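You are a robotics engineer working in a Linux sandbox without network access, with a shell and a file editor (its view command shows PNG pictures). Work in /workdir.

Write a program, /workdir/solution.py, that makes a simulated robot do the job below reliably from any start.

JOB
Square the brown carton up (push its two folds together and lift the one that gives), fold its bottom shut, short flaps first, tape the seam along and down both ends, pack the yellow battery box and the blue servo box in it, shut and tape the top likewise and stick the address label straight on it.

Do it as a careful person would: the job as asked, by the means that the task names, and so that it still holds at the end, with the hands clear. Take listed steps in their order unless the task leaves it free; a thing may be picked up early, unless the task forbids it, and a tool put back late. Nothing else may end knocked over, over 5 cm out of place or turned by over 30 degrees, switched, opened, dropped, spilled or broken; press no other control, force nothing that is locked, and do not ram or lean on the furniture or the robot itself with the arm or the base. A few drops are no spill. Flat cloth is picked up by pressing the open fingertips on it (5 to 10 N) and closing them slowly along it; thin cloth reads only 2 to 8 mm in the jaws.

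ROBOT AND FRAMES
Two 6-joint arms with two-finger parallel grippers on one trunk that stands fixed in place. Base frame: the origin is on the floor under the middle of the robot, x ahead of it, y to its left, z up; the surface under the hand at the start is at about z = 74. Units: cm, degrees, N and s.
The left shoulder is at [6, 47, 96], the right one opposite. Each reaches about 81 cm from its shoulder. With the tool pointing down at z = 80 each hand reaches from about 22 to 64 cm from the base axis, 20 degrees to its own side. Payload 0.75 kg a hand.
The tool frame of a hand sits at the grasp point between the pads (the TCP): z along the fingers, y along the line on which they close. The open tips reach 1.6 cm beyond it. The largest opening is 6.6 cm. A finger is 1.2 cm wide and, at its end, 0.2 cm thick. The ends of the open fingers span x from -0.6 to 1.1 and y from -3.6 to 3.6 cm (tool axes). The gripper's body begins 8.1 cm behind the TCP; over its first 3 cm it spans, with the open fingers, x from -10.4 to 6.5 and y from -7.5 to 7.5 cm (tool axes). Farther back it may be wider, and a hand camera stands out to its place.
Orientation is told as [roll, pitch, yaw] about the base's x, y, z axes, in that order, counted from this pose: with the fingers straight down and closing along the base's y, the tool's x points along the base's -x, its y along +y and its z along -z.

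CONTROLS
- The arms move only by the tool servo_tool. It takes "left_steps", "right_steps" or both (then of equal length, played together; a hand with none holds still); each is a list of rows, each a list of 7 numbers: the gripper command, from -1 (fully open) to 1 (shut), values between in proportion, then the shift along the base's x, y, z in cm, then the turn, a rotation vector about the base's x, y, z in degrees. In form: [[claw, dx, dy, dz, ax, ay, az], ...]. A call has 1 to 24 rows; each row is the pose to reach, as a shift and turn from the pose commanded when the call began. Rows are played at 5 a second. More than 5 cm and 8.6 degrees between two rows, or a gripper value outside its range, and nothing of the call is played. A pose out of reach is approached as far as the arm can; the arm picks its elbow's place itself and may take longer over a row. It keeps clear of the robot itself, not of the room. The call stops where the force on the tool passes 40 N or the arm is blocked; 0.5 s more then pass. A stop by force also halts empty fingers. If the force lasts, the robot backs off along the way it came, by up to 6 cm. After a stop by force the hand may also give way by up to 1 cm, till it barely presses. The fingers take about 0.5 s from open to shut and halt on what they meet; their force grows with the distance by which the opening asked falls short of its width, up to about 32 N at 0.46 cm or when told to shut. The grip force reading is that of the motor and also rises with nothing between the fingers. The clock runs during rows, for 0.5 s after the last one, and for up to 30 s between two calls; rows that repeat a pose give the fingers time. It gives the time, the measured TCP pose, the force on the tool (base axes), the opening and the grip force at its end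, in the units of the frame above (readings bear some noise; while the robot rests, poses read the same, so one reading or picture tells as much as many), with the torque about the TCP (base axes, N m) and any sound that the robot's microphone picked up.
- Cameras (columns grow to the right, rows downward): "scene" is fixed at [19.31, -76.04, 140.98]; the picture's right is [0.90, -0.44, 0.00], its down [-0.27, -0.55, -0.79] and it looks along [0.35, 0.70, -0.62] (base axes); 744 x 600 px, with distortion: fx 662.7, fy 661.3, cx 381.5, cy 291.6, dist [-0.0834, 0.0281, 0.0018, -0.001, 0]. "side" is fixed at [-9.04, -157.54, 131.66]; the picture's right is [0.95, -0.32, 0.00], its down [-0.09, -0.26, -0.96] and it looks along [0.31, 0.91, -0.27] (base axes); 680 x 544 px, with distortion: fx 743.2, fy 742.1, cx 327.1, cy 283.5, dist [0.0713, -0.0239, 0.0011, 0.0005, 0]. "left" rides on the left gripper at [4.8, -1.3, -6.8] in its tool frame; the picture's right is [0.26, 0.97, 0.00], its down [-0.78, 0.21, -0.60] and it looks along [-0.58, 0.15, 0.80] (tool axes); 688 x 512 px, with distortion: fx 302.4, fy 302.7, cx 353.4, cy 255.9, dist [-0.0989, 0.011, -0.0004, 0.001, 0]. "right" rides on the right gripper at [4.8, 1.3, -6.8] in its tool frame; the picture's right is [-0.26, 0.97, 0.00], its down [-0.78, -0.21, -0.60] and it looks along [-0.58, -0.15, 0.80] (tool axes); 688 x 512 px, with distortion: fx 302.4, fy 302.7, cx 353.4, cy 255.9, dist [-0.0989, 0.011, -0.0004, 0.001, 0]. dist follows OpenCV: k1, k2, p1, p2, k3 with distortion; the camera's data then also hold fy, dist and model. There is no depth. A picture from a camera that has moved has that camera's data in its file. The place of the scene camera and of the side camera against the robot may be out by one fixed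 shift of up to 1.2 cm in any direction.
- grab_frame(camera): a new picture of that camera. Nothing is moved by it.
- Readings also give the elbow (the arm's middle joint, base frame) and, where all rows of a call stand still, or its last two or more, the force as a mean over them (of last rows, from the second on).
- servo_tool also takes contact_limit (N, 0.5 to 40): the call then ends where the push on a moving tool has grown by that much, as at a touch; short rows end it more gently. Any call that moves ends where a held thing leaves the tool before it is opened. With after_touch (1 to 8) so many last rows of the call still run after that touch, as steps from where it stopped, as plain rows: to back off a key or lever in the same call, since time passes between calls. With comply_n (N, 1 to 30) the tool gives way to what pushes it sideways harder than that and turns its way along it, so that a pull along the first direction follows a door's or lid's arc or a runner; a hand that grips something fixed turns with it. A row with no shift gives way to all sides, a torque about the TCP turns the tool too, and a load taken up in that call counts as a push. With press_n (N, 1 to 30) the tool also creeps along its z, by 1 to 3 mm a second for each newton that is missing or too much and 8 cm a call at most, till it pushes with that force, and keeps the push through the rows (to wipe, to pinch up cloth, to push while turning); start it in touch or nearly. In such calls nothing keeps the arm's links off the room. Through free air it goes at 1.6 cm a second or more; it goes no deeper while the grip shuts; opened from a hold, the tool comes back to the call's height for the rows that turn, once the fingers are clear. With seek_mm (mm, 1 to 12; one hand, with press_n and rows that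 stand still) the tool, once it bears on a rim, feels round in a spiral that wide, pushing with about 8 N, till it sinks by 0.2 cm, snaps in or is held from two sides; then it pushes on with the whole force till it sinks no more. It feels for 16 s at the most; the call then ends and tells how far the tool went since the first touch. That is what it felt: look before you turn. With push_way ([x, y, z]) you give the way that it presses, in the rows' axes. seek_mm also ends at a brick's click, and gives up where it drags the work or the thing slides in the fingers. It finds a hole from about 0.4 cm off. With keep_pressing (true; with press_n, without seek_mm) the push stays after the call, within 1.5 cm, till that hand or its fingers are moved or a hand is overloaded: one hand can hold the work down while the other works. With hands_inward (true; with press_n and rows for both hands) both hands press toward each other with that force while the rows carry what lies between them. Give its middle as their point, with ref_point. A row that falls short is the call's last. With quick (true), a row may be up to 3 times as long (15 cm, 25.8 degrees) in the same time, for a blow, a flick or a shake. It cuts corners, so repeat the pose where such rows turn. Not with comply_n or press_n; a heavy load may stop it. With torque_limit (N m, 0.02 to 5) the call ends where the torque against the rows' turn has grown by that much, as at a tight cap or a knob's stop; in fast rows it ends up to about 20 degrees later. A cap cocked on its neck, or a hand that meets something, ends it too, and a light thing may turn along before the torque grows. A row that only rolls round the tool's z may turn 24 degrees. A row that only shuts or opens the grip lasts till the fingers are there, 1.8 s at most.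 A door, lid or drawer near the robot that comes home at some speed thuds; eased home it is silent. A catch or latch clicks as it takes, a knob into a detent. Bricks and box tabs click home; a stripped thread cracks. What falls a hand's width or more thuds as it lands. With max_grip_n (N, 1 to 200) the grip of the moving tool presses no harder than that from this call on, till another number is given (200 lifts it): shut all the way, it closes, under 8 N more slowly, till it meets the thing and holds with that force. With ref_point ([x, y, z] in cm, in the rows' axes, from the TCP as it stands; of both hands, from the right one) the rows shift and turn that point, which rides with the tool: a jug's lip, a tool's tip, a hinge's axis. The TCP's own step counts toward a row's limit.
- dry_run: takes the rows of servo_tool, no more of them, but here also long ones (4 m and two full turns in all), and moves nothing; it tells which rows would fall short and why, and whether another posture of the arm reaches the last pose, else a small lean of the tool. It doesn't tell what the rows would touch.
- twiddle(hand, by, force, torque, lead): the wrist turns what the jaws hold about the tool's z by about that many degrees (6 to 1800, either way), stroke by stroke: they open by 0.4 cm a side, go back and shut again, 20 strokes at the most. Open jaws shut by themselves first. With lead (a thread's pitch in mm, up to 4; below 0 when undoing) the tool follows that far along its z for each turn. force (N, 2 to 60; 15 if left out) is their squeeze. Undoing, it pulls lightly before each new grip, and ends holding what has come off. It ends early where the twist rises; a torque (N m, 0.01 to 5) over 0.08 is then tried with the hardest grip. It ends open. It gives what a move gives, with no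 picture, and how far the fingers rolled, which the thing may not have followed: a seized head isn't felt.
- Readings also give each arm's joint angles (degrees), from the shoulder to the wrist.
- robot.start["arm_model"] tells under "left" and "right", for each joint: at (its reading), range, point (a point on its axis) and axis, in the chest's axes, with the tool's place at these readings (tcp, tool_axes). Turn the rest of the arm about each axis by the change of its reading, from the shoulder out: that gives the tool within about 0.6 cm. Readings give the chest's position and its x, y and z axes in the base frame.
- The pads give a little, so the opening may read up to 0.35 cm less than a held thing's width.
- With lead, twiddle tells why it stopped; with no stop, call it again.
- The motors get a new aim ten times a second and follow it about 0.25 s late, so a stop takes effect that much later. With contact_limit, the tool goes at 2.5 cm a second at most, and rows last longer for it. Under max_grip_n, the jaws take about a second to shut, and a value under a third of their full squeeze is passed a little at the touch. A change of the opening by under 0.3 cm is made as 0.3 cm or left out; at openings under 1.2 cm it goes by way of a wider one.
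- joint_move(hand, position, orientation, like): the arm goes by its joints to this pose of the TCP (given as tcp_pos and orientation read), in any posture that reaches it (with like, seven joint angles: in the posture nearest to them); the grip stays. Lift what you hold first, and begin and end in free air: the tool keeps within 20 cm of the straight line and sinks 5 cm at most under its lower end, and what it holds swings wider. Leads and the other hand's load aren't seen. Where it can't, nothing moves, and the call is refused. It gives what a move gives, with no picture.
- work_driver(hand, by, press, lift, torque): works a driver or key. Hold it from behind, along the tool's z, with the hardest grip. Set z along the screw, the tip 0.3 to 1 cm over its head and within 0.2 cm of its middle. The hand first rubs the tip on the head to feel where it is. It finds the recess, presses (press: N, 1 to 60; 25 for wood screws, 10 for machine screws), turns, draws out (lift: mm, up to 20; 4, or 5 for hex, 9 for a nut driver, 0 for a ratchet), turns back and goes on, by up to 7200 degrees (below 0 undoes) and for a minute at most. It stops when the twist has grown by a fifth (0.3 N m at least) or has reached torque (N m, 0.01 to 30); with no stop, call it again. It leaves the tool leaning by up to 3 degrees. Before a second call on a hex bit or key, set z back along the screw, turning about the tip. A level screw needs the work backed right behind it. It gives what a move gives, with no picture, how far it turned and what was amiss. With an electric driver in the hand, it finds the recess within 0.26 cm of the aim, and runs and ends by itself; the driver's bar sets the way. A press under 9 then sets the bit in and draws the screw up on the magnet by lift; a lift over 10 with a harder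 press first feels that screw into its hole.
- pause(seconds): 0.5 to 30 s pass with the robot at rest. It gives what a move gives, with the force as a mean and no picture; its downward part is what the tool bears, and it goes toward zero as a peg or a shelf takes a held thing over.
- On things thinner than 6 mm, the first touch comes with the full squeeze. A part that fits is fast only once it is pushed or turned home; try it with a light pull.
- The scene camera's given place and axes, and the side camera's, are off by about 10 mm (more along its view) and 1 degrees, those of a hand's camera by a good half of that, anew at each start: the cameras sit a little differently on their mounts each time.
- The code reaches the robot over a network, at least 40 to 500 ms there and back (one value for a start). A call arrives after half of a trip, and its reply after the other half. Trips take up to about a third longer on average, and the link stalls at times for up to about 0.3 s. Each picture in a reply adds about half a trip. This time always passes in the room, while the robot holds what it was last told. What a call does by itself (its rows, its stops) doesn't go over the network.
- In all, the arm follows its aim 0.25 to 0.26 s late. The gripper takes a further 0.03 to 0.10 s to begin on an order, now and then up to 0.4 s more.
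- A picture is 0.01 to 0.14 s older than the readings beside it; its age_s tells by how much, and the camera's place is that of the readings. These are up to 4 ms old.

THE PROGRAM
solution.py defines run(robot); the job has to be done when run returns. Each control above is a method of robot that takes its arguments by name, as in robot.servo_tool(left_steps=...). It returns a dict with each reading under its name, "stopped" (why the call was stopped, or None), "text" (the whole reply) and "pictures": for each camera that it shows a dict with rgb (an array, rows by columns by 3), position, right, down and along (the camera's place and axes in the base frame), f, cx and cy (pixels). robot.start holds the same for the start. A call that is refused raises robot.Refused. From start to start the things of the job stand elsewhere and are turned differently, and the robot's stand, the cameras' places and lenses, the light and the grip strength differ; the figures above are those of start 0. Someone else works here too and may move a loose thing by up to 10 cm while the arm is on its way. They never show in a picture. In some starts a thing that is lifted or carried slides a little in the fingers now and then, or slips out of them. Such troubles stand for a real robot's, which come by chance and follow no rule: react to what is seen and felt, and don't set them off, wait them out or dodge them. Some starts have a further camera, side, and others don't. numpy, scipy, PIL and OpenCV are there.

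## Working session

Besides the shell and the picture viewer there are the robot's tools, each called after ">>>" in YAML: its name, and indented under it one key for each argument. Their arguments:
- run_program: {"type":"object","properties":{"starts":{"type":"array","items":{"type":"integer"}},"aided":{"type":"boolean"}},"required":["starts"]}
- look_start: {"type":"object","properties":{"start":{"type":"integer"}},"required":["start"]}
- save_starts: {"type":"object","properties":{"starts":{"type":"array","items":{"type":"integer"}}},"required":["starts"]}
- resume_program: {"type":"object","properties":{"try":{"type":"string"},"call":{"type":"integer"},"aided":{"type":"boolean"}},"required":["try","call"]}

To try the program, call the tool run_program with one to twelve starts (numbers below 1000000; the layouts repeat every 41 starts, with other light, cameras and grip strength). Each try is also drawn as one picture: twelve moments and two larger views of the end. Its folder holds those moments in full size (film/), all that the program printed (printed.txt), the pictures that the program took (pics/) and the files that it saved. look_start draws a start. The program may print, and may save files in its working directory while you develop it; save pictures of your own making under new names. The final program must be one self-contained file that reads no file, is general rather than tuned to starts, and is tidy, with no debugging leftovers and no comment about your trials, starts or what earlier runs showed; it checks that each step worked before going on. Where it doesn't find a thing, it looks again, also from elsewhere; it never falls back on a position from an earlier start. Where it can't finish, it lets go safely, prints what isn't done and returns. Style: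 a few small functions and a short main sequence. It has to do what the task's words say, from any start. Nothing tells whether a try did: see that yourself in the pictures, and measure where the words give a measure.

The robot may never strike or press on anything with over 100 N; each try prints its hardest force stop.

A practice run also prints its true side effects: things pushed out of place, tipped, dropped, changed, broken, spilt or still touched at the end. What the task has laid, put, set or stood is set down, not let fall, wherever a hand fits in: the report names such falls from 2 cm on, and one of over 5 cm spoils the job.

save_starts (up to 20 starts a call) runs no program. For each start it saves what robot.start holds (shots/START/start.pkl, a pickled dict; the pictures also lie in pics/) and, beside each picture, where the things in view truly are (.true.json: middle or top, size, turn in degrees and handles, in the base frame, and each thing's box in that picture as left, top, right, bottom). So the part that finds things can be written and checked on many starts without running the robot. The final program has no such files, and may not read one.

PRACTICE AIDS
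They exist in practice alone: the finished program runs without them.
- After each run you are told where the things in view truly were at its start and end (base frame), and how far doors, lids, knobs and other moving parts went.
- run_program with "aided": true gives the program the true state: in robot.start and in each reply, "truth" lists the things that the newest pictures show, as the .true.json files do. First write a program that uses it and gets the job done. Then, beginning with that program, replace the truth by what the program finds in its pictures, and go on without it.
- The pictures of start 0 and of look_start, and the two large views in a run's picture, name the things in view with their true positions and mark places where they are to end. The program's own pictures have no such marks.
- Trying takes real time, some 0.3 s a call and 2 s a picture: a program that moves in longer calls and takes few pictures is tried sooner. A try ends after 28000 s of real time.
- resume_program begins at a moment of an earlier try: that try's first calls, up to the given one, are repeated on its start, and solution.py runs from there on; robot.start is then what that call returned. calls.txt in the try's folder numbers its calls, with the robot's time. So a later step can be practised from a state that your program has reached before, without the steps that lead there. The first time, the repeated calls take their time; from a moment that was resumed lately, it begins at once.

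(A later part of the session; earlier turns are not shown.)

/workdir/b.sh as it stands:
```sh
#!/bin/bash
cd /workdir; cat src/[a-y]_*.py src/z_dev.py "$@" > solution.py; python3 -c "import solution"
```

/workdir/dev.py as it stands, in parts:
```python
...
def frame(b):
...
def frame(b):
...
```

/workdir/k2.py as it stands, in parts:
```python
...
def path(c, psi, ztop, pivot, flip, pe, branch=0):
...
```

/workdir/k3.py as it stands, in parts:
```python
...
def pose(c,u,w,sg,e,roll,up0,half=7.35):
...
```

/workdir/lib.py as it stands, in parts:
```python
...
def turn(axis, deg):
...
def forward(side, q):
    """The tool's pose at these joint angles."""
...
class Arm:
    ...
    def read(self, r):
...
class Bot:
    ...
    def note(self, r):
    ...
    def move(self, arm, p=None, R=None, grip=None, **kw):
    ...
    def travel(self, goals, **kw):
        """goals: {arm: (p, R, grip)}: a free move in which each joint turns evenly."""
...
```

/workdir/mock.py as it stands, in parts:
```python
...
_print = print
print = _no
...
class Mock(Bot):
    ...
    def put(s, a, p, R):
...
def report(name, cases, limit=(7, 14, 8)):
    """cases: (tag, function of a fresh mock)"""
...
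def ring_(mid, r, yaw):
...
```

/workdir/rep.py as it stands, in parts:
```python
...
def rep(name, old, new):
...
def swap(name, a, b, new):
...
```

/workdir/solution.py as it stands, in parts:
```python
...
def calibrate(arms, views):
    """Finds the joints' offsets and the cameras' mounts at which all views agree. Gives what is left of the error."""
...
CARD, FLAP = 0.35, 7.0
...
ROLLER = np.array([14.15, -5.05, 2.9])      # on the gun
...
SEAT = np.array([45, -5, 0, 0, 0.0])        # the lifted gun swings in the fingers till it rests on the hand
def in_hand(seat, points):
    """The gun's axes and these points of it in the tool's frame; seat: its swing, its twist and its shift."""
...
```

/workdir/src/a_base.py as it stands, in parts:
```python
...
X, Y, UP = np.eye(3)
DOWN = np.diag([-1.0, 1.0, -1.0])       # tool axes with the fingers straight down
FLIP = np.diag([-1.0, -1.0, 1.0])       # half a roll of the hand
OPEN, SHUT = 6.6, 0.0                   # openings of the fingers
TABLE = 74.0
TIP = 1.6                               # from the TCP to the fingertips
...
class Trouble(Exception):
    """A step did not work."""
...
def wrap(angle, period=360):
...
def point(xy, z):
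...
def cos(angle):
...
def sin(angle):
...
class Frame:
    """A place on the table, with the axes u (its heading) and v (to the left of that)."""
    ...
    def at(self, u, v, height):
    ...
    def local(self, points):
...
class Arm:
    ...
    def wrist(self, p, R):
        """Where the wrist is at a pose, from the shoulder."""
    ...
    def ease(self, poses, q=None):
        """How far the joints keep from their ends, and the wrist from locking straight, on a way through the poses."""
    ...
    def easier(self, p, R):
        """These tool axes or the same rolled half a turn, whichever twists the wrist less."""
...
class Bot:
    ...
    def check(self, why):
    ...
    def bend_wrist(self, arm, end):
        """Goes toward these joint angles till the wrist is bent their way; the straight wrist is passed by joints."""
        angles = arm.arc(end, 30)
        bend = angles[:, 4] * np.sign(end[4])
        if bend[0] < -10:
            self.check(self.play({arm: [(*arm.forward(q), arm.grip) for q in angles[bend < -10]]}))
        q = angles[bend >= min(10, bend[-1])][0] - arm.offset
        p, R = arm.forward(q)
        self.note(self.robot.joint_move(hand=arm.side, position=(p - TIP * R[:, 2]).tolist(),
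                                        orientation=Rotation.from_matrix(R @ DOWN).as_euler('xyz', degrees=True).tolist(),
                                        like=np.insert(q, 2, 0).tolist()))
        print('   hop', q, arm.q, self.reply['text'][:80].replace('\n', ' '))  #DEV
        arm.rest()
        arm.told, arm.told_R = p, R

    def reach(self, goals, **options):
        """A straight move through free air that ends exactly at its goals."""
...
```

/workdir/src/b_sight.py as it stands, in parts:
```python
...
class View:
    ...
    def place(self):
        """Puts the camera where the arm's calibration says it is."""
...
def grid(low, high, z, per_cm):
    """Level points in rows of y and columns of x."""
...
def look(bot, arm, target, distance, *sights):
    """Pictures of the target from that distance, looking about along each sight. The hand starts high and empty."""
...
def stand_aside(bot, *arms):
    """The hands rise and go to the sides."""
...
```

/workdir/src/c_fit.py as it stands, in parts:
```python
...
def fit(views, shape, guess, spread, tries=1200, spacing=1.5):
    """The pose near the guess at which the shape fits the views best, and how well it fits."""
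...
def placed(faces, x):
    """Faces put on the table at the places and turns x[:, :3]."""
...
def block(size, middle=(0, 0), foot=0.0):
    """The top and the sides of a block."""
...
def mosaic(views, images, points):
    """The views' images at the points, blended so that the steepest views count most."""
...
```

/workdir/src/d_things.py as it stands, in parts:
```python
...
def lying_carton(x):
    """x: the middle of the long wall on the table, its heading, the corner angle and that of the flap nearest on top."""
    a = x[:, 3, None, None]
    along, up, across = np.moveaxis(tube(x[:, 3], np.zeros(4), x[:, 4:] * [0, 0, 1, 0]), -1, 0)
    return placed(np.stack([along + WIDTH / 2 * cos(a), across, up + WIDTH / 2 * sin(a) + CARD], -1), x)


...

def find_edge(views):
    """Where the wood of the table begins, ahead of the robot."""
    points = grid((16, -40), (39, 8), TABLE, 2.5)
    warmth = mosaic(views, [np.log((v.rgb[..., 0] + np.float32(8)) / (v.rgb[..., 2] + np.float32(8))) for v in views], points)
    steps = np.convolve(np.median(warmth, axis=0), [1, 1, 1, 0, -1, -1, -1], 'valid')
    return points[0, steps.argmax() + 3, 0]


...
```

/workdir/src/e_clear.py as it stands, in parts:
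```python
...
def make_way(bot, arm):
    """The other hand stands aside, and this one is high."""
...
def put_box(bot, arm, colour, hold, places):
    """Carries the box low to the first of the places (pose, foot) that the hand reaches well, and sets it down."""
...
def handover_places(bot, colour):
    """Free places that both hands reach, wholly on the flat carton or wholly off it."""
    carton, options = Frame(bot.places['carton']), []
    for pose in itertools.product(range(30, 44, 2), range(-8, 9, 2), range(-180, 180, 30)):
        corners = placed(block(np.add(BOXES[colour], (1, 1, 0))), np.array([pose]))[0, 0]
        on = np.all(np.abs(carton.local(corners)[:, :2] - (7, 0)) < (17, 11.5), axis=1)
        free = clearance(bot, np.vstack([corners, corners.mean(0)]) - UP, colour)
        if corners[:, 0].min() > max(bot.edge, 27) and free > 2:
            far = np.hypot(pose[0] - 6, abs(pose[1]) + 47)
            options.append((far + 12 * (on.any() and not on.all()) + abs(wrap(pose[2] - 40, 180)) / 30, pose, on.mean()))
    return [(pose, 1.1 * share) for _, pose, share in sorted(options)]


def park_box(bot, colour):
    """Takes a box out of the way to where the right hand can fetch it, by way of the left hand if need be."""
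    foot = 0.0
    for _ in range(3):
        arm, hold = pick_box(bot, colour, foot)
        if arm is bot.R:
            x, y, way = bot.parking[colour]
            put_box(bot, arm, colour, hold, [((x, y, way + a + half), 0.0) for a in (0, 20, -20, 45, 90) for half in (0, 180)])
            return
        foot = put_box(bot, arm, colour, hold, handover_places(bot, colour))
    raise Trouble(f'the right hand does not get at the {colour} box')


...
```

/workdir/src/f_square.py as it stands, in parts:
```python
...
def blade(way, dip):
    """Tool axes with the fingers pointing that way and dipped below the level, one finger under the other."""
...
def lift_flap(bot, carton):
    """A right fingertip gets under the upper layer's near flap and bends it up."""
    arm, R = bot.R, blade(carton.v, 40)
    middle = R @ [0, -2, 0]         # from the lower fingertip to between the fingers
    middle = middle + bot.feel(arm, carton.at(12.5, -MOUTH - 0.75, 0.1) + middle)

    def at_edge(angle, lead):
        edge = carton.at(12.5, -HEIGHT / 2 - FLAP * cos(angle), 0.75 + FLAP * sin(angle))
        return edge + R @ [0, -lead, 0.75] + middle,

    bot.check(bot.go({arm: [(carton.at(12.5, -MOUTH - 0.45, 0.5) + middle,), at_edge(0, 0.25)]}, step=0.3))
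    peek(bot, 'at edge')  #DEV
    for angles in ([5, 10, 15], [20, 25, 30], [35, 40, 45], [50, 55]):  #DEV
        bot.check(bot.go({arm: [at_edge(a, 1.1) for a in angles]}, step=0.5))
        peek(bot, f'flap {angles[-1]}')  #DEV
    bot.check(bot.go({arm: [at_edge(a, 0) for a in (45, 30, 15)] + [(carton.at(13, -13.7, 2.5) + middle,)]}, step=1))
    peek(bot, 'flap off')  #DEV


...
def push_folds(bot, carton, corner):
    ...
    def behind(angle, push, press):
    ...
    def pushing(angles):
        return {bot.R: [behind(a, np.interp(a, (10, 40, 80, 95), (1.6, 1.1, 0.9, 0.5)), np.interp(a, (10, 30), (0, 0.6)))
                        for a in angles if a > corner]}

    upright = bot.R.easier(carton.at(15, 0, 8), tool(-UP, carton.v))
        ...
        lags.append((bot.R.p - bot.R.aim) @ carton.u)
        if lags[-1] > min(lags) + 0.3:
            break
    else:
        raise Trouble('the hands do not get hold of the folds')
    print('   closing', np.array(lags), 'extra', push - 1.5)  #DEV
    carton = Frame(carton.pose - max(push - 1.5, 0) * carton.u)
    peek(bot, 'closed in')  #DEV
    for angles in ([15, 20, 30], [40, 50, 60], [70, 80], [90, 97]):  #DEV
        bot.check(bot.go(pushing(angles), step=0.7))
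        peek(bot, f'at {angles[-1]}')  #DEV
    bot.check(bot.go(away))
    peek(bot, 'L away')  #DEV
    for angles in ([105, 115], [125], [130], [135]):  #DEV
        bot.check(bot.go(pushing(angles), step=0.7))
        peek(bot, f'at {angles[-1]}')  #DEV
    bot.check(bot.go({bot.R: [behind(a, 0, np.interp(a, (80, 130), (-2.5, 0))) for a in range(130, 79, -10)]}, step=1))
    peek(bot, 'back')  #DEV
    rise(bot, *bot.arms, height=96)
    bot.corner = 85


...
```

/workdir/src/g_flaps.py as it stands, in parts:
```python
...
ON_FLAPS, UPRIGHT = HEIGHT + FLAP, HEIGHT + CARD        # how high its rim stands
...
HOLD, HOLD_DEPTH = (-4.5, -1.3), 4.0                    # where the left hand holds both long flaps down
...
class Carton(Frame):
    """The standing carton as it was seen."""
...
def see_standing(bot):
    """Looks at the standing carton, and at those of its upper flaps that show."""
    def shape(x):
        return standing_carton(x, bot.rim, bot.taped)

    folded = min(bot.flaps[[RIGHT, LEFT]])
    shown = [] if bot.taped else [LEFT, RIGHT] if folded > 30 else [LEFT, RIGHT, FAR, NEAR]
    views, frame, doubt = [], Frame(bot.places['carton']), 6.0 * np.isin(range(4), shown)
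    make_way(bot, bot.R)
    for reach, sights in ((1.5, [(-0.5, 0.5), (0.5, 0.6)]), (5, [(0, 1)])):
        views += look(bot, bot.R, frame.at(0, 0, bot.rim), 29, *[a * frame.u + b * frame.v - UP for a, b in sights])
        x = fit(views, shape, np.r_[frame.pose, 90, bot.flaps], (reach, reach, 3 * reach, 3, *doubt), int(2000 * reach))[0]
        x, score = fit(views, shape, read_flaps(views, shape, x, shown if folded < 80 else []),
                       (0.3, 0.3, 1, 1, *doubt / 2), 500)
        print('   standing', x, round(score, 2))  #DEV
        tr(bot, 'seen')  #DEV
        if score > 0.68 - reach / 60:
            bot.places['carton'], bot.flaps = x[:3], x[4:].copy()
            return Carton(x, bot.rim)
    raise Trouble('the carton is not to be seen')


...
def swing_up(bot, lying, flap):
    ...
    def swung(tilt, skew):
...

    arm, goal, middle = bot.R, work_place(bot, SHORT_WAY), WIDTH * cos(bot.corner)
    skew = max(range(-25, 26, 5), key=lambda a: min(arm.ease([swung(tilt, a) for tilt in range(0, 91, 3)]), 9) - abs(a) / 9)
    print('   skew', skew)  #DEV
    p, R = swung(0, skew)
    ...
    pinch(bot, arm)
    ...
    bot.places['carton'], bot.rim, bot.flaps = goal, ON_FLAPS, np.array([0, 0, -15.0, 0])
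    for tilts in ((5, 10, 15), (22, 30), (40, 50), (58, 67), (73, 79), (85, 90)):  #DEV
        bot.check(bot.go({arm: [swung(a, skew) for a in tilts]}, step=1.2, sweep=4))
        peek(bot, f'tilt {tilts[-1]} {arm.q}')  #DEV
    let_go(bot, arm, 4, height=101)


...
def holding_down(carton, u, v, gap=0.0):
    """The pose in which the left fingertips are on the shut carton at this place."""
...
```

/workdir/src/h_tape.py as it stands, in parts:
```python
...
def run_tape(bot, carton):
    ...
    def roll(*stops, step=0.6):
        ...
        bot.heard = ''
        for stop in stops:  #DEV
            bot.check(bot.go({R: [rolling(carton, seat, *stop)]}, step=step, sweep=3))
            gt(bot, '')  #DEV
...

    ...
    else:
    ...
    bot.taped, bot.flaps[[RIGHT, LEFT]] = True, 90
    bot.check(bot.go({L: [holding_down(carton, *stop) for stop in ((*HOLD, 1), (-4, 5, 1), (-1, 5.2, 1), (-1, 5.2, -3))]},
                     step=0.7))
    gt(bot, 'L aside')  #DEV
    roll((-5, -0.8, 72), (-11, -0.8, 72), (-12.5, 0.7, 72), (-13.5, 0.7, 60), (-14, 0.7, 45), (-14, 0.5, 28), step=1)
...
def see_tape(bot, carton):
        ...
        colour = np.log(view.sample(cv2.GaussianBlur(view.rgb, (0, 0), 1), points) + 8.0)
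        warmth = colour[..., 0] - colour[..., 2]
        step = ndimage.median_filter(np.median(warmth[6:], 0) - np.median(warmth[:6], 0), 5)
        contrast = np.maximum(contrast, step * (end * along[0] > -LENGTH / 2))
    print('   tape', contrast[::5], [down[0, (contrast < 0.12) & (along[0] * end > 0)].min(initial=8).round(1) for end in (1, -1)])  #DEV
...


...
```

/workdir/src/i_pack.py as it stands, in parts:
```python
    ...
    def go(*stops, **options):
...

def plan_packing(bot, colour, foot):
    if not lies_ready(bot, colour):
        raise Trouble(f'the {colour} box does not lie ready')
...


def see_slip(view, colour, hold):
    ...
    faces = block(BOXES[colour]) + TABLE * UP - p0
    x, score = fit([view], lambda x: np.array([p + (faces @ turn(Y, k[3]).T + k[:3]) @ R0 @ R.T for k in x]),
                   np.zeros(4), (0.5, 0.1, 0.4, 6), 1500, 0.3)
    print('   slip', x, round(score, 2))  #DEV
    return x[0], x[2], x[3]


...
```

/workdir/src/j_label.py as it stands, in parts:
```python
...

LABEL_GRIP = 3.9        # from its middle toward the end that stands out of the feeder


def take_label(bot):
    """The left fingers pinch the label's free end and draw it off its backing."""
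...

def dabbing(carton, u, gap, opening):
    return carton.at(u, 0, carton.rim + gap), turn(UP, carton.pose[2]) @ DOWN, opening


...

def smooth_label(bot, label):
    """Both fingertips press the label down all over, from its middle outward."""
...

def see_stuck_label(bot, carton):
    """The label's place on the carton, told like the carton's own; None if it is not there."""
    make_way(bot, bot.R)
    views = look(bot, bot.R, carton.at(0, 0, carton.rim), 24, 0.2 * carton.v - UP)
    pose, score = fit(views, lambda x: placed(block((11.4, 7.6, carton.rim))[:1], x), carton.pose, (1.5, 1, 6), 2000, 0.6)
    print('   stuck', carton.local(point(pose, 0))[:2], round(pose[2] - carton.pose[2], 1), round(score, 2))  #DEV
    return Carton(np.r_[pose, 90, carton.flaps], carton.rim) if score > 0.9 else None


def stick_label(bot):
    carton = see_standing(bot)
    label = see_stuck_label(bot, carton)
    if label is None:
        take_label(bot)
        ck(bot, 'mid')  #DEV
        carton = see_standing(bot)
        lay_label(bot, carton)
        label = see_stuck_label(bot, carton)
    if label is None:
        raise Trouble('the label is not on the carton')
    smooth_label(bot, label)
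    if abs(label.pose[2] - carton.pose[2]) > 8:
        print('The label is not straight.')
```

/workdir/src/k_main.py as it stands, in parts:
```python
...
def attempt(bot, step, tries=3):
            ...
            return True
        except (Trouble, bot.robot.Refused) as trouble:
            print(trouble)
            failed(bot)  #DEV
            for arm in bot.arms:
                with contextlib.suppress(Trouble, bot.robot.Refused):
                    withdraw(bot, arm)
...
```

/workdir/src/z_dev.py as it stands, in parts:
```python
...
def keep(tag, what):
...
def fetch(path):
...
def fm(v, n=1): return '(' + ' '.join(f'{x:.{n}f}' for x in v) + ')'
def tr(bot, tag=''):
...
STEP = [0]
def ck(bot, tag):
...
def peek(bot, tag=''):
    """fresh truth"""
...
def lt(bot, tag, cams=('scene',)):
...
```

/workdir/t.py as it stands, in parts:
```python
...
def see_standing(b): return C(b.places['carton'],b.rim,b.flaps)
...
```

```bash
cd /workdir; cp -r src old/src_w18; cat > ed1.py <<'EOF'
exec(open('/workdir/rep.py').read())
# merged loops
rep('f_square', """    for angles in ([5, 10, 15], [20, 25, 30], [35, 40, 45], [50, 55]):  #DEV
        bot.check(bot.go({arm: [at_edge(a, 1.1) for a in angles]}, step=0.5))
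        peek(bot, f'flap {angles[-1]}')  #DEV
""", """    bot.check(bot.go({arm: [at_edge(a, 1.1) for a in range(5, 56, 5)]}, step=0.5))
    peek(bot, 'flap 55')  #DEV
""")
rep('f_square', """    for angles in ([15, 20, 30], [40, 50, 60], [70, 80], [90, 97]):  #DEV
        bot.check(bot.go(pushing(angles), step=0.7))
        peek(bot, f'at {angles[-1]}')  #DEV
""", """    for angles in ((15, 20, 30), (40, 50, 60, 70, 80, 90, 97)):
        bot.check(bot.go(pushing(angles), step=0.7))
        peek(bot, f'at {angles[-1]}')  #DEV
""".replace("    for angles in ((15, 20, 30), (40, 50, 60, 70, 80, 90, 97)):\n        bot.check(bot.go(pushing(angles), step=0.7))\n        peek(bot, f'at {angles[-1]}')  #DEV\n",
            "    bot.check(bot.go(pushing((15, *range(20, 91, 10), 97)), step=0.6))\n    peek(bot, 'at 97')  #DEV\n"))
rep('f_square', """    for angles in ([105, 115], [125], [130], [135]):  #DEV
        bot.check(bot.go(pushing(angles), step=0.7))
        peek(bot, f'at {angles[-1]}')  #DEV
""", """    bot.check(bot.go(pushing((105, 115, 125, 130, 135, 135)), step=0.5))
    peek(bot, 'at 135')  #DEV
""")
rep('g_flaps', """    for tilts in ((5, 10, 15), (22, 30), (40, 50), (58, 67), (73, 79), (85, 90)):  #DEV
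        bot.check(bot.go({arm: [swung(a, skew) for a in tilts]}, step=1.2, sweep=4))
        peek(bot, f'tilt {tilts[-1]} {arm.q}')  #DEV
""", """    bot.check(bot.go({arm: [swung(a, skew) for a in (5, 10, 15, 22, 30, 40, 50, 58, 67, 73, 79, 85, 90)]},
                     step=1, sweep=3))
    peek(bot, f'tilt 90 {arm.q}')  #DEV
""")
rep('h_tape', "        for stop in stops:  #DEV\n", "        for stop in stops:\n")
rep('d_things', """def find_edge(views):
    \"\"\"Where the wood of the table begins, ahead of the robot.\"\"\"
    points = grid((16, -40), (39, 8), TABLE, 2.5)
    warmth = mosaic(views, [np.log((v.rgb[..., 0] + np.float32(8)) / (v.rgb[..., 2] + np.float32(8))) for v in views], points)
    steps = np.convolve(np.median(warmth, axis=0), [1, 1, 1, 0, -1, -1, -1], 'valid')
""", """def warmth(views, points):
    \"\"\"How much redder than blue the views are at the points.\"\"\"
    return mosaic(views, [np.log(v.rgb + np.float32(8)) @ np.float32([1, 0, -1]) for v in views], points)


def find_edge(views):
    \"\"\"Where the wood of the table begins, ahead of the robot.\"\"\"
    points = grid((16, -40), (39, 8), TABLE, 2.5)
    steps = np.convolve(np.median(warmth(views, points), axis=0), [1, 1, 1, 0, -1, -1, -1], 'valid')
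""")
rep('h_tape', """        warmth = colour[..., 0] - colour[..., 2]
        step = ndimage.median_filter(np.median(warmth[6:], 0) - np.median(warmth[:6], 0), 5)
""", """        redness = colour[..., 0] - colour[..., 2]
        step = ndimage.median_filter(np.median(redness[6:], 0) - np.median(redness[:6], 0), 5)
""")
EOF
python3 ed1.py; cat o.py; cat > t11.py <<'EOF'
exec(open('/workdir/o.py').read())
import glob
P = builtins.print
for d in sorted(glob.glob('runs/12[45]_*')):
    f = glob.glob(d + '/*ck_s12*')
    if not f: continue
    bot, T = fetch(f[0]); n = int(f[0].split('/')[-1][:2])
    c = Frame(bot.places['carton'])
    looks = [g for g in sorted(glob.glob(d + '/*_look.pk')) if int(g.split('/')[-1][:2]) < n]
    out = []
    for g in looks[-7:]:
        views = fetch(g)[0]
        if len(views) != 1 or abs(np.linalg.norm(views[0].p - c.at(0, 0, 9.45)) - 24) > 1.5 or views[0].p[2] < 104: continue
        def w(vs): return np.median(warmth(views, np.array([[c.at(u, v, 9.45) for u in np.linspace(-5, 5, 11)] for v in vs])))
        x, s = fit(views, lambda x: placed(block((11.4, 7.6, 9.45))[:1], x), np.r_[c.at(0, -3, 0)[:2], c.pose[2]], (1.5, 1, 6), 2000, 0.6)
        out.append(f'{g[-10:-8]} mid {w((-3,-2,-1,0,1,2,3)):.2f} right {w((-6,-5,-4)):.2f} left {w((4.5,5.5,6.5)):.2f} fit {fm(c.local(point(x, 0))[:2])} {s:.2f}')
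    P(d[5:], ' | '.join(out))
EOF
python3 t11.py
```

```text
import glob,sys,json
exec(''.join(open(f).read() for f in sorted(glob.glob('/workdir/src/?_*.py')))); print=builtins.print
124_start208 61 mid 0.52 right 0.52 left 0.49 fit (4.3 -3.4) 0.72 | 66 mid 0.08 right 0.53 left 0.51 fit (-0.4 0.1) 1.75
124_start209 64 mid 0.52 right 0.57 left 0.45 fit (4.2 -3.4) 0.73 | 69 mid 0.08 right 0.57 left 0.54 fit (-0.8 -0.1) 1.71
124_start212 61 mid 0.65 right 0.55 left 0.53 fit (0.2 -3.4) 0.53 | 66 mid 0.09 right 0.56 left 0.53 fit (-0.4 0.2) 1.81
124_start216 75 mid 0.51 right 0.46 left 0.44 fit (0.9 -3.4) 0.58 | 80 mid 0.00 right 0.46 left 0.44 fit (-0.5 -3.2) 0.80
124_start220 66 mid 0.35 right 0.36 left 0.32 fit (4.2 -3.5) 0.79 | 71 mid -0.01 right 0.42 left 0.38 fit (-0.3 0.2) 1.47
124_start222 62 mid 0.52 right 0.53 left 0.47 fit (4.3 -3.4) 0.74 | 67 mid 0.03 right 0.52 left 0.49 fit (-0.6 0.3) 1.69
124_start223 66 mid 0.47 right 0.54 left 0.42 fit (0.2 -3.4) 0.61 | 71 mid 0.05 right 0.57 left 0.52 fit (-0.3 -3.3) 1.01
124_start224 61 mid 0.78 right 0.57 left 0.55 fit (4.3 -3.5) 0.80 | 66 mid 0.11 right 0.58 left 0.57 fit (-0.3 0.1) 1.80
124_start232 60 mid 0.57 right 0.36 left 0.35 fit (4.3 -3.3) 0.82 | 65 mid -0.08 right 0.36 left 0.35 fit (-0.6 0.2) 1.78
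124_start233 67 mid 0.81 right 0.60 left 0.59 fit (0.2 -3.3) 0.59 | 72 mid 0.13 right 0.61 left 0.59 fit (-0.6 -3.3) 0.81
125_start225 60 mid 0.60 right 0.48 left 0.46 fit (1.1 -3.4) 0.58 | 65 mid 0.04 right 0.49 left 0.47 fit (-0.4 0.2) 1.62
125_start234 61 mid 0.50 right 0.44 left 0.41 fit (4.2 -3.3) 0.71 | 66 mid 0.00 right 0.45 left 0.43 fit (-0.3 -3.3) 0.81
125_start237 60 mid 0.48 right 0.50 left 0.40 fit (0.2 -3.4) 0.55 | 65 mid 0.05 right 0.51 left 0.47 fit (-0.4 0.2) 1.70
125_start238 67 mid 0.68 right 0.56 left 0.54 fit (1.0 -3.3) 0.58 | 72 mid 0.10 right 0.57 left 0.56 fit (-0.6 0.3) 1.73
125_start240 64 mid 0.74 right 0.51 left 0.49 fit (4.2 -3.5) 0.84 | 69 mid 0.07 right 0.52 left 0.50 fit (-0.3 0.2) 1.85
125_start241 65 mid 0.60 right 0.52 left 0.50 fit (4.4 -3.4) 0.76 | 70 mid 0.05 right 0.52 left 0.51 fit (-0.5 0.1) 1.58
125_start242 63 mid 0.60 right 0.60 left 0.58 fit (4.4 -3.4) 0.75 | 68 mid 0.09 right 0.60 left 0.58 fit (-0.5 -0.0) 1.32
```

```bash
cd /workdir; cat > ed2.py <<'EOF'
exec(open('/workdir/rep.py').read())
rep('j_label', """LABEL_GRIP = 3.9        # from its middle toward the end that stands out of the feeder
""", """LABEL_GRIP = 3.9        # from its middle toward the end that stands out of the feeder
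LABEL_SIDE = -3.0       # its place across the carton: on the front flap, as the leaflet shows it
""")
swap('j_label', "def dabbing(", "def smooth_label(", '''def label_spot(carton):
    """Where the label belongs, told like the carton's own place."""
    return Carton(np.r_[carton.at(0, LABEL_SIDE, 0)[:2], carton.pose[2], 90, carton.flaps], carton.rim)


def dabbing(spot, u, gap, opening):
    return spot.at(u, 0, spot.rim + gap), turn(UP, spot.pose[2]) @ DOWN, opening


def lay_label(bot, spot):
    """The label's far end goes down first. The right hand holds it down while the left one slips out from under it."""
    def holding(angle, back=0.0, opening=SHUT):
        p = spot.at(6 - (5.5 + LABEL_GRIP) * cos(angle), 0, spot.rim + (5.5 + LABEL_GRIP) * sin(angle))
        return p - nominal @ [across, 0, along] - back * axes[:, 2], axes, opening

    L, R = bot.arms
    axes = nominal = min((blade(spot.u, 36) @ roll for roll in (np.eye(3), FLIP)), key=lambda a: -a[:, 0] @ L.R[:, 0])
    across = along = 0
    stand_aside(bot, R)
    above = holding(65)[0] - LABEL_SIDE * spot.v
    bot.reach({L: [(point(above, L.aim[2]), axes), (above,)]}, step=1.5)
    across, along, turned = see_label_hang(bot)
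    axes = nominal @ turn(Y, -turned)
    bot.travel({R: (spot.at(6, -8, spot.rim + 12), *dabbing(spot, 0, 0, 4)[1:])})
    bot.reach({L: [holding(60)]}, step=0.8)
    bot.check(bot.go({L: [holding(a) for a in range(55, 10, -5)] + [holding(8)]}, step=0.4))
    lt(bot, 'laid', ('side',))  #DEV
    bot.reach({R: [dabbing(spot, 4.1, 5, 4), dabbing(spot, 4.1, 1.2, 4)]})
    dabs = (4.1, -0.5), (4.1, 1.2), (0.9, 1.2), (0.9, -0.5)
    bot.check(bot.go({R: [dabbing(spot, u, gap, 4) for u, gap in dabs]}, step=0.5))
    lt(bot, 'held', ('side',))  #DEV
    bot.check(bot.go({L: [holding(8, 0, 1), holding(8, 0, 1), holding(8, 4, 1)]}, step=0.4))
    lt(bot, 'out', ('side',))  #DEV
    L.busy = False
    bot.check(bot.move(L, L.aim + 15 * spot.v + 8 * UP, free=True))
    stand_aside(bot, L)
    bot.check(bot.move(R, R.aim + 3 * UP, free=True))


''')
swap('j_label', "def see_stuck_label(", "XXXX" if 0 else "        print('The label is not straight.')\n", '''def see_stuck_label(bot, spot):
    """The label's place near the spot; None if no white paper is there."""
    make_way(bot, bot.R)
    views = look(bot, bot.R, spot.at(0, 2, spot.rim), 24, 0.2 * spot.v - UP)
    paper, card = (np.median(warmth(views, np.array([[spot.at(u, v, spot.rim) for u in range(-4, 5)] for v in rows])))
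                   for rows in (range(-2, 3), (8, 9)))
    pose, score = fit(views, lambda x: placed(block((11.4, 7.6, spot.rim))[:1], x), spot.pose, (1.5, 1, 6), 2000, 0.6)
    print('   stuck', spot.local(point(pose, 0))[:2], round(pose[2] - spot.pose[2], 1), round(score, 2), round(paper, 2), round(card, 2))  #DEV
    if paper > card - 0.2:
        return None
    return Carton(np.r_[pose, 90, spot.flaps], spot.rim) if score > 0.9 else spot


def stick_label(bot):
    spot = label_spot(see_standing(bot))
    label = see_stuck_label(bot, spot)
    if label is None:
        take_label(bot)
        ck(bot, 'mid')  #DEV
        spot = label_spot(see_standing(bot))
        lay_label(bot, spot)
        label = see_stuck_label(bot, spot)
    if label is not None:
        smooth_label(bot, label)
        label = see_stuck_label(bot, spot)
    if label is None:
        raise Trouble('the label is not on the carton')
    if abs(label.pose[2] - spot.pose[2]) > 8:
''')
rep('k_main', """        except (Trouble, bot.robot.Refused) as trouble:
""", """        except Exception as trouble:        # refused calls and failed fits count, too
""")
rep('k_main', "contextlib.suppress(Trouble, bot.robot.Refused)", "contextlib.suppress(Exception)")
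EOF
python3 ed2.py; cat > t12.py <<'EOF'
exec(open('/workdir/mock.py').read())
def see_label_hang(bot): return HANG
far = []
def case(pose, hang):
    def f(b):
        global HANG; HANG = hang
        b.rim = UPRIGHT; c = Carton(np.r_[pose, 90, 90, 100, 90, 100], UPRIGHT); b.places['carton'] = pose
        lab = Frame((56, 8, -90)); R = b.L.easier(lab.at(0, -LABEL_GRIP, 7.5), blade(lab.v, 18)); b.put(b.L, lab.at(0, -16, 20), R); b.L.busy = True
        lay_label(b, label_spot(c))
        far.append(max(np.linalg.norm(b.L.wrist(*b.L.forward(r[5]))) for r in b.rec if r[1] == 'l'))
    return (fm(pose) + fm(hang), f)
report('label', [case(p, h) for p in ring_((36.7, -12.2, -20), 1.3, 4) + [np.array((36.7, -12.2, -20))] for h in ((0, 0, 0), (0.5, 1.3, 2), (-0.5, -0.5, -2))])
_print(np.sort(far).round(1))
LABEL_SIDE = 0; far = []
report('label0', [case(p, h) for p in ring_((36.7, -12.2, -20), 1.3, 4) + [np.array((36.7, -12.2, -20))] for h in ((0, 0, 0), (0.5, 1.3, 2), (-0.5, -0.5, -2))])
_print(np.sort(far).round(1))
EOF
python3 t12.py
```

```text
## label
   lay_label:1966 l slack -99 @(38.0 -12.2 -16.0)(-0.5 -0.5 -2.0) q(74 66 21 -49 68 -22) | guard 0 @(38.0 -12.2 -16.0)(-0.5 -0.5 -2.0) q(74 66 21 -49 68 -22)
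   lay_label:1967 l slack 3 @(37.4 -13.3 -16.0)(0.5 1.3 2.0) q(77 66 19 -48 68 -22) | guard 2 @(35.4 -12.2 -16.0)(0.5 1.3 2.0) q(82 55 54 -59 58 3)
   lay_label:1973 l guard 2 @(35.4 -12.2 -16.0)(-0.5 -0.5 -2.0) q(82 58 50 -58 62 1)
   TROUBLE beyond reach lay_label:1966 5 (38.0 -12.2 -16.0)(-0.5 -0.5 -2.0)
[55.9 56.2 56.6 56.9 57.  57.  57.4 57.5 57.6 58.  58.1 58.1 58.2 58.2 58.4 58.4 58.6 58.7 58.8 58.9 59.  59.1 59.1 59.1 59.2 59.3 59.4 59.5 59.6 59.7 60.  60.3 60.3 60.6]
## label0
   lay_label:1967 l guard 2 @(35.4 -12.2 -16.0)(0.5 1.3 2.0) q(81 49 67 -63 54 9)
   lay_label:1973 l guard 2 @(35.4 -12.2 -16.0)(0.0 0.0 0.0) q(81 50 65 -62 56 8)
[55.2 55.2 55.2 55.6 55.6 55.6 56.1 56.1 56.1 56.9 56.9 56.9 56.9 56.9 56.9 57.3 57.3 57.3 57.3 57.3 57.3 57.4 57.4 57.4 57.7 57.7 57.7 57.8 57.8 57.8 58.5 58.5 58.5 59.1 59.1 59.1 59.4 59.4 59.4]
```

```bash
cd /workdir; cat > ed3.py <<'EOF'
exec(open('/workdir/rep.py').read())
rep('j_label', """LABEL_SIDE = -3.0       # its place across the carton: on the front flap, as the leaflet shows it
""", "")
swap('j_label', "def label_spot(", "def dabbing(", '''def label_spot(bot, carton):
    """Where the label goes: onto the front flap, as the leaflet shows it, as far as the left hand reaches."""
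    for side in np.arange(-3, 0.1, 0.5):
        spot = Carton(np.r_[carton.at(0, side, 0)[:2], carton.pose[2], 90, carton.flaps], carton.rim)
        if np.linalg.norm(bot.L.wrist(spot.at(1.3, 0, spot.rim + 8.1), blade(spot.u, 36))) < 59.3:
            break
    return spot


''')
rep('j_label', "above = holding(65)[0] - LABEL_SIDE * spot.v", "above = holding(65)[0] + 2.5 * spot.v")
swap('j_label', "def see_stuck_label(", "        print('The label is not straight.')\n", '''def see_stuck_label(bot, carton):
    """The label's place on the carton; None if no white paper is there."""
    spot, top = label_spot(bot, carton), carton.rim
    make_way(bot, bot.R)
    views = look(bot, bot.R, carton.at(0, -1, top), 24, 0.2 * carton.v - UP)
    paper, card = (np.median(warmth(views, np.array([[carton.at(u, v, top) for u in range(-4, 5)] for v in rows])))
                   for rows in ((-3, -2, -1), (5.5, 6.5)))
    pose, score = fit(views, lambda x: placed(block((11.4, 7.6, top))[:1], x), spot.pose, (1.5, 1, 6), 2000, 0.6)
    print('   stuck', carton.local(point(pose, 0))[:2], round(pose[2] - spot.pose[2], 1), round(score, 2), round(paper, 2), round(card, 2), 'aim', carton.local(spot.at(0, 0, 0))[1].round(1))  #DEV
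    if paper > card - 0.2:
        return None
    return Carton(np.r_[pose, 90, carton.flaps], top) if score > 0.9 else spot


def stick_label(bot):
    carton = see_standing(bot)
    label = see_stuck_label(bot, carton)
    if label is None:
        take_label(bot)
        ck(bot, 'mid')  #DEV
        carton = see_standing(bot)
        lay_label(bot, label_spot(bot, carton))
        label = see_stuck_label(bot, carton)
    if label is not None:
        smooth_label(bot, label)
        label = see_stuck_label(bot, carton)
    if label is None:
        raise Trouble('the label is not on the carton')
    if abs(label.pose[2] - carton.pose[2]) > 8:
''')
EOF
python3 ed3.py; sed -i 's/lay_label(b, label_spot(c))/sp = label_spot(b, c); sides.append(c.local(sp.at(0,0,0))[1]); lay_label(b, sp)/; s/^far = \[\]/far = []; sides = []/' t12.py; sed -i '/^LABEL_SIDE = 0/,$d' t12.py; echo '_print(np.array(sides[::3]))' >> t12.py; python3 t12.py; grep -n "return_gun\|def make_way" src/*.py | head; grep "CKPT s11" runs/125_start24[012]/log.txt runs/125_start23[478]/log.txt
```

```text
## label
   lay_label:1970 l guard 2 @(35.4 -12.2 -16.0)(0.5 1.3 2.0) q(82 54 56 -60 57 4)
   lay_label:1976 l guard 2 @(35.4 -12.2 -24.0)(0.0 0.0 0.0) q(81 50 65 -63 49 4)
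[55.9 56.2 56.6 56.9 57.  57.  57.4 57.5 57.6 58.  58.1 58.1 58.2 58.2 58.4 58.4 58.4 58.4 58.5 58.6 58.6 58.7 58.8 58.9 59.  59.  59.1 59.1 59.1 59.2 59.2 59.2 59.3 59.4 59.4 59.5 59.5 59.5 59.6]
[-3.  -1.5 -3.  -3.  -3.  -3.  -3.  -2.5 -3.  -1.  -3.  -0.5 -3. ]
src/e_clear.py:39:def make_way(bot, arm):
src/k_main.py:5:def return_gun(bot):
src/k_main.py:24:         ('sticking the label on', stick_label), ('putting the tape gun back', return_gun),
runs/125_start240/log.txt:CKPT s11 call 949 time 1869.5
runs/125_start240/log.txt:CKPT s11 call 979 time 1946.9
runs/125_start241/log.txt:CKPT s11 call 982 time 1940.1
runs/125_start241/log.txt:CKPT s11 call 1012 time 2017.6
runs/125_start242/log.txt:CKPT s11 call 949 time 1917.1
runs/125_start242/log.txt:CKPT s11 call 978 time 1990.8
runs/125_start234/log.txt:CKPT s11 call 922 time 2003.9
runs/125_start234/log.txt:CKPT s11 call 952 time 2084.9
runs/125_start237/log.txt:CKPT s11 call 926 time 2215.5
runs/125_start237/log.txt:CKPT s11 call 957 time 2302.6
runs/125_start238/log.txt:CKPT s11 call 1055 time 2058.5
runs/125_start238/log.txt:CKPT s11 call 1087 time 2136.4
```

```bash
cd /workdir; cat >> src/z_dev.py <<'EOF'
LITE = True     # no calls of its own, so that the robot does just what the final program does
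if LITE:
    _shot = shot
    def shot(bot, tag, cams=('scene', 'side')):
        if tag in ('fail', 'bug'): _shot(bot, tag, cams)
    def peek(bot, tag=''): tr(bot, tag)
    def gt(bot, tag=''):
        c, R = bot.carton, bot.R; r = in_hand(getattr(bot, 'seat', SEAT), ROLLER)[1]; top = np.array([0, 0, c.rim + CARD])
        print(f'[{bot.robot.calls}] {tag} aim{fm(c.local(R.aim + R.aim_R @ r) - top)} hand{fm(c.local(R.p + R.R @ r) - top)} F{fm(c.local(R.force) - c.local(0 * UP), 0)} w {R.width} q{fm(R.q[3:], 0)}')
    def ct(bot, stop): tr(bot, fm(stop[1:]))
    def bt(bot, colour, tag): tr(bot, tag)
    def lt(bot, tag, cams=None): tr(bot, tag)
    def ck(bot, tag):
        if tag == 'mid': tag = f's{STEP[0] - 1}'
        bot.calls = bot.robot.calls; keep(f'ck_{tag}_T{bot.robot.time:.1f}', bot); print('CKPT', tag, 'call', bot.calls, 'time', bot.robot.time)
EOF
cat > final.py <<'EOF'
"""src a-k without the #DEV lines -> final/solution.py, with checks"""
import glob, ast, builtins, os, re, sys
text = ''.join(open(f).read() for f in sorted(glob.glob('/workdir/src/[a-k]_*.py')))
lines = [l for l in text.split('\n') if '#DEV' not in l]
text = '\n'.join(lines)
os.makedirs('/workdir/final', exist_ok=True); open('/workdir/final/solution.py', 'w').write(text)
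tree = ast.parse(text); ns = {}; exec(compile(tree, 'solution', 'exec'), ns)
bound = {n.id for n in ast.walk(tree) if isinstance(n, ast.Name) and isinstance(n.ctx, ast.Store)} | {a.arg for n in ast.walk(tree) if isinstance(n, ast.arguments) for a in n.args + n.kwonlyargs + [x for x in (n.vararg, n.kwarg) if x]} | {n.name for n in ast.walk(tree) if isinstance(n, (ast.FunctionDef, ast.ExceptHandler))}
used = [n.id for n in ast.walk(tree) if isinstance(n, ast.Name) and isinstance(n.ctx, ast.Load)]
attrs = [n.attr for n in ast.walk(tree) if isinstance(n, ast.Attribute) and isinstance(n.ctx, ast.Load)]
print('undefined', sorted({u for u in used if u not in ns and u not in bound and not hasattr(builtins, u)}))
print('unused globals', [k for k in ns if k not in used and k not in ('run', '__builtins__', '__doc__')])
print('unused methods', [f.name for c in tree.body if isinstance(c, ast.ClassDef) for f in c.body if isinstance(f, ast.FunctionDef) and f.name not in attrs and not f.name.startswith('__')])
print('unused attributes', sorted({n.attr for n in ast.walk(tree) if isinstance(n, ast.Attribute) and isinstance(n.ctx, ast.Store)} - set(attrs)))
for f in ast.walk(tree):
    if isinstance(f, ast.FunctionDef):
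        st = {n.id for n in ast.walk(f) if isinstance(n, ast.Name) and isinstance(n.ctx, ast.Store)} | {a.arg for a in f.args.args}
        ld = {n.id for n in ast.walk(f) if isinstance(n, ast.Name) and isinstance(n.ctx, ast.Load)}
        if st - ld - {'_', 'self'}: print('unused in', f.name, st - ld - {'_', 'self'})
import symtable
def walk(t):
    for s in t.get_symbols():
        if s.is_global() and s.is_referenced() and s.get_name() not in ns and not hasattr(builtins, s.get_name()): print('NO GLOBAL', t.get_name(), s.get_name())
    for c in t.get_children(): walk(c)
walk(symtable.symtable(text, 'solution', 'exec'))
for k, l in enumerate(lines):
    if len(l) > 120: print('long', k + 1, len(l), l.strip()[:70])
print(len(lines), 'lines')
EOF
python3 final.py; cat > t11.py <<'EOF'
exec(open('/workdir/o.py').read())
for d, a, b in (('runs/125_start240', 64, 69), ('runs/125_start242', 63, 68)):
    bot, T = fetch(glob.glob(d + '/*ck_s12*')[0]); c = Carton(np.r_[bot.places['carton'], 90, bot.flaps], bot.rim)
    make_way = lambda *a: None
    for k in (a, b):
        look = lambda *a: fetch(f'{d}/{k}_look.pk')[0]
        print(see_stuck_label(bot, c))
    print(find_edge(fetch(glob.glob(d + '/*survey*')[0])[0]), bot.edge)
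EOF
python3 t11.py
```

```text
undefined []
unused globals []
unused methods []
unused attributes []
unused in plan_packing {'foot'}
unused in see_slip {'score'}
NO GLOBAL top x
NO GLOBAL top half
NO GLOBAL top z
NO GLOBAL top y
long 338 122 orientation=Rotation.from_matrix(R @ DOWN).as_euler('xyz', degrees=Tru
long 743 121 """x: the middle of the long wall on the table, its heading, the corne
long 1044 121 options.append((far + 12 * (on.any() and not on.all()) + abs(wrap(pose
long 1055 127 put_box(bot, arm, colour, hold, [((x, y, way + a + half), 0.0) for a i
long 1217 121 return {bot.R: [behind(a, np.interp(a, (10, 40, 80, 95), (1.6, 1.1, 0.
long 1315 123 x = fit(views, shape, np.r_[frame.pose, 90, bot.flaps], (reach, reach,
long 1342 124 skew = max(range(-25, 26, 5), key=lambda a: min(arm.ease([swung(tilt, 
long 1650 122 bot.check(bot.go({L: [holding_down(carton, *stop) for stop in ((*HOLD,
1996 lines
   stuck [ 4.22 -3.47] -1.0 0.84 0.58 0.48 aim -3.0
None
   stuck [-0.3  0.2] -0.5 1.85 0.07 0.5 aim -3.0
<__main__.Carton object at 0x7f0bbb1aa650>Traceback (most recent call last):
  File "/workdir/t11.py", line 8, in <module>
    print(find_edge(fetch(glob.glob(d + '/*survey*')[0])[0]), bot.edge)
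                          ~~~~~~~~~~~~~~~~~~~~~~~~~~^^^
IndexError: list index out of range
```

```bash
cd /workdir; cat > ed4.py <<'EOF'
exec(open('/workdir/rep.py').read())
rep('a_base', """        self.note(self.robot.joint_move(hand=arm.side, position=(p - TIP * R[:, 2]).tolist(),
                                        orientation=Rotation.from_matrix(R @ DOWN).as_euler('xyz', degrees=True).tolist(),
                                        like=np.insert(q, 2, 0).tolist()))
""", """        orientation = Rotation.from_matrix(R @ DOWN).as_euler('xyz', degrees=True)
        self.note(self.robot.joint_move(hand=arm.side, position=(p - TIP * R[:, 2]).tolist(),
                                        orientation=orientation.tolist(), like=np.insert(q, 2, 0).tolist()))
""")
rep('d_things', "x: the middle of the long wall on the table, its heading, the corner angle and that of the flap nearest on top.", "x: the middle of the wall on the table, its heading, the corner angle and that of the near flap on top.")
rep('e_clear', """            far = np.hypot(pose[0] - 6, abs(pose[1]) + 47)
            options.append((far + 12 * (on.any() and not on.all()) + abs(wrap(pose[2] - 40, 180)) / 30, pose, on.mean()))
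""", """            cost = np.hypot(pose[0] - 6, abs(pose[1]) + 47) + abs(wrap(pose[2] - 40, 180)) / 30
            options.append((cost + 12 * (on.any() and not on.all()), pose, on.mean()))
""")
rep('e_clear', """            put_box(bot, arm, colour, hold, [((x, y, way + a + half), 0.0) for a in (0, 20, -20, 45, 90) for half in (0, 180)])
""", """            places = [((x, y, way + a + half), 0.0) for a in (0, 20, -20, 45, 90) for half in (0, 180)]
            put_box(bot, arm, colour, hold, places)
""")
rep('f_square', """        return {bot.R: [behind(a, np.interp(a, (10, 40, 80, 95), (1.6, 1.1, 0.9, 0.5)), np.interp(a, (10, 30), (0, 0.6)))
                        for a in angles if a > corner]}
""", """        return {bot.R: [behind(a, np.interp(a, (10, 40, 80, 95), (1.6, 1.1, 0.9, 0.5)),
                               np.interp(a, (10, 30), (0, 0.6))) for a in angles if a > corner]}
""")
rep('g_flaps', """        x = fit(views, shape, np.r_[frame.pose, 90, bot.flaps], (reach, reach, 3 * reach, 3, *doubt), int(2000 * reach))[0]
""", """        x = fit(views, shape, np.r_[frame.pose, 90, bot.flaps], (reach, reach, 3 * reach, 3, *doubt),
                int(2000 * reach))[0]
""")
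rep('g_flaps', """    skew = max(range(-25, 26, 5), key=lambda a: min(arm.ease([swung(tilt, a) for tilt in range(0, 91, 3)]), 9) - abs(a) / 9)
""", """    skew = max(range(-25, 26, 5),
               key=lambda a: min(arm.ease([swung(tilt, a) for tilt in range(0, 91, 3)]), 9) - abs(a) / 9)
""")
rep('h_tape', """    bot.check(bot.go({L: [holding_down(carton, *stop) for stop in ((*HOLD, 1), (-4, 5, 1), (-1, 5.2, 1), (-1, 5.2, -3))]},
                     step=0.7))
""", """    aside = (*HOLD, 1), (-4, 5, 1), (-1, 5.2, 1), (-1, 5.2, -3)
    bot.check(bot.go({L: [holding_down(carton, *stop) for stop in aside]}, step=0.7))
""")
rep('i_pack', """    x, score = fit([view], lambda x: np.array([p + (faces @ turn(Y, k[3]).T + k[:3]) @ R0 @ R.T for k in x]),
                   np.zeros(4), (0.5, 0.1, 0.4, 6), 1500, 0.3)
    print('   slip', x, round(score, 2))  #DEV
""", """    x = fit([view], lambda x: np.array([p + (faces @ turn(Y, k[3]).T + k[:3]) @ R0 @ R.T for k in x]),
            np.zeros(4), (0.5, 0.1, 0.4, 6), 1500, 0.3)[0]
    print('   slip', x)  #DEV
""")
rep('i_pack', "def plan_packing(bot, colour, foot):\n", "def plan_packing(bot, colour, _foot):\n    \"\"\"Like plan_grasp, but with the hold in which the hand fits between the flaps.\"\"\"\n")
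EOF
python3 ed4.py; python3 final.py; cat > t11.py <<'EOF'
exec(open('/workdir/o.py').read())
f = sorted(glob.glob('runs/*/*survey*')); print(len(f), f[-2:])
for g in f[-2:]: print(find_edge(fetch(g)[0]), [l for l in open(os.path.dirname(g) + '/log.txt') if l.startswith('edge')])
EOF
python3 t11.py; df -h /workdir | tail -1; ./b.sh e.py; cat e.py; free -m
```

```text
undefined []
unused globals []
unused methods []
unused attributes []
unused in plan_packing {'_foot'}
NO GLOBAL top x
NO GLOBAL top half
NO GLOBAL top z
NO GLOBAL top y
2000 lines
66 ['runs/127_start247/00_survey.pk', 'runs/127_start248/00_survey.pk']
25.599999999999966 ['edge 25.599999999999966\n']
17.999999999999993 ['edge 21.19999999999998\n']
/dev/vda        252G  8.1G   74G  10% /
def run(robot):
    main(robot, last=14, tries=3)
               total        used        free      shared  buff/cache   available
Mem:            3984         367        3376          13         476        3617
Swap:              0           0           0
```

```bash
cd /workdir; cat > t11.py <<'EOF'
exec(open('/workdir/o.py').read())
views = fetch('runs/127_start248/00_survey.pk')[0]
points = grid((16, -40), (39, 8), TABLE, 2.5)
old = mosaic(views, [np.log((v.rgb[..., 0] + np.float32(8)) / (v.rgb[..., 2] + np.float32(8))) for v in views], points)
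print(np.abs(old - warmth(views, points)).max())
print(calibrate(sorted({v.arm for v in views}, key=lambda a: a.side), views), find_edge(views))
EOF
python3 t11.py
```

```text
2.54816768796573e-07
CAL 5671 1383 [ 668  821 1198 1306 1247  908 1357  502  522  581  734  583  471  444] 0.066 [0.04 1.14] 
 [[ 1.7   0.27 -0.4  -2.2  -3.16 -2.85  0.37 -0.   -0.73  0.3  -0.26 -0.17]
 [ 0.33  0.23 -0.29 -3.89  0.21 -4.23  0.78  0.71 -1.11 -0.53  0.57 -0.23]]
0.06613182434939324 21.19999999999998
```

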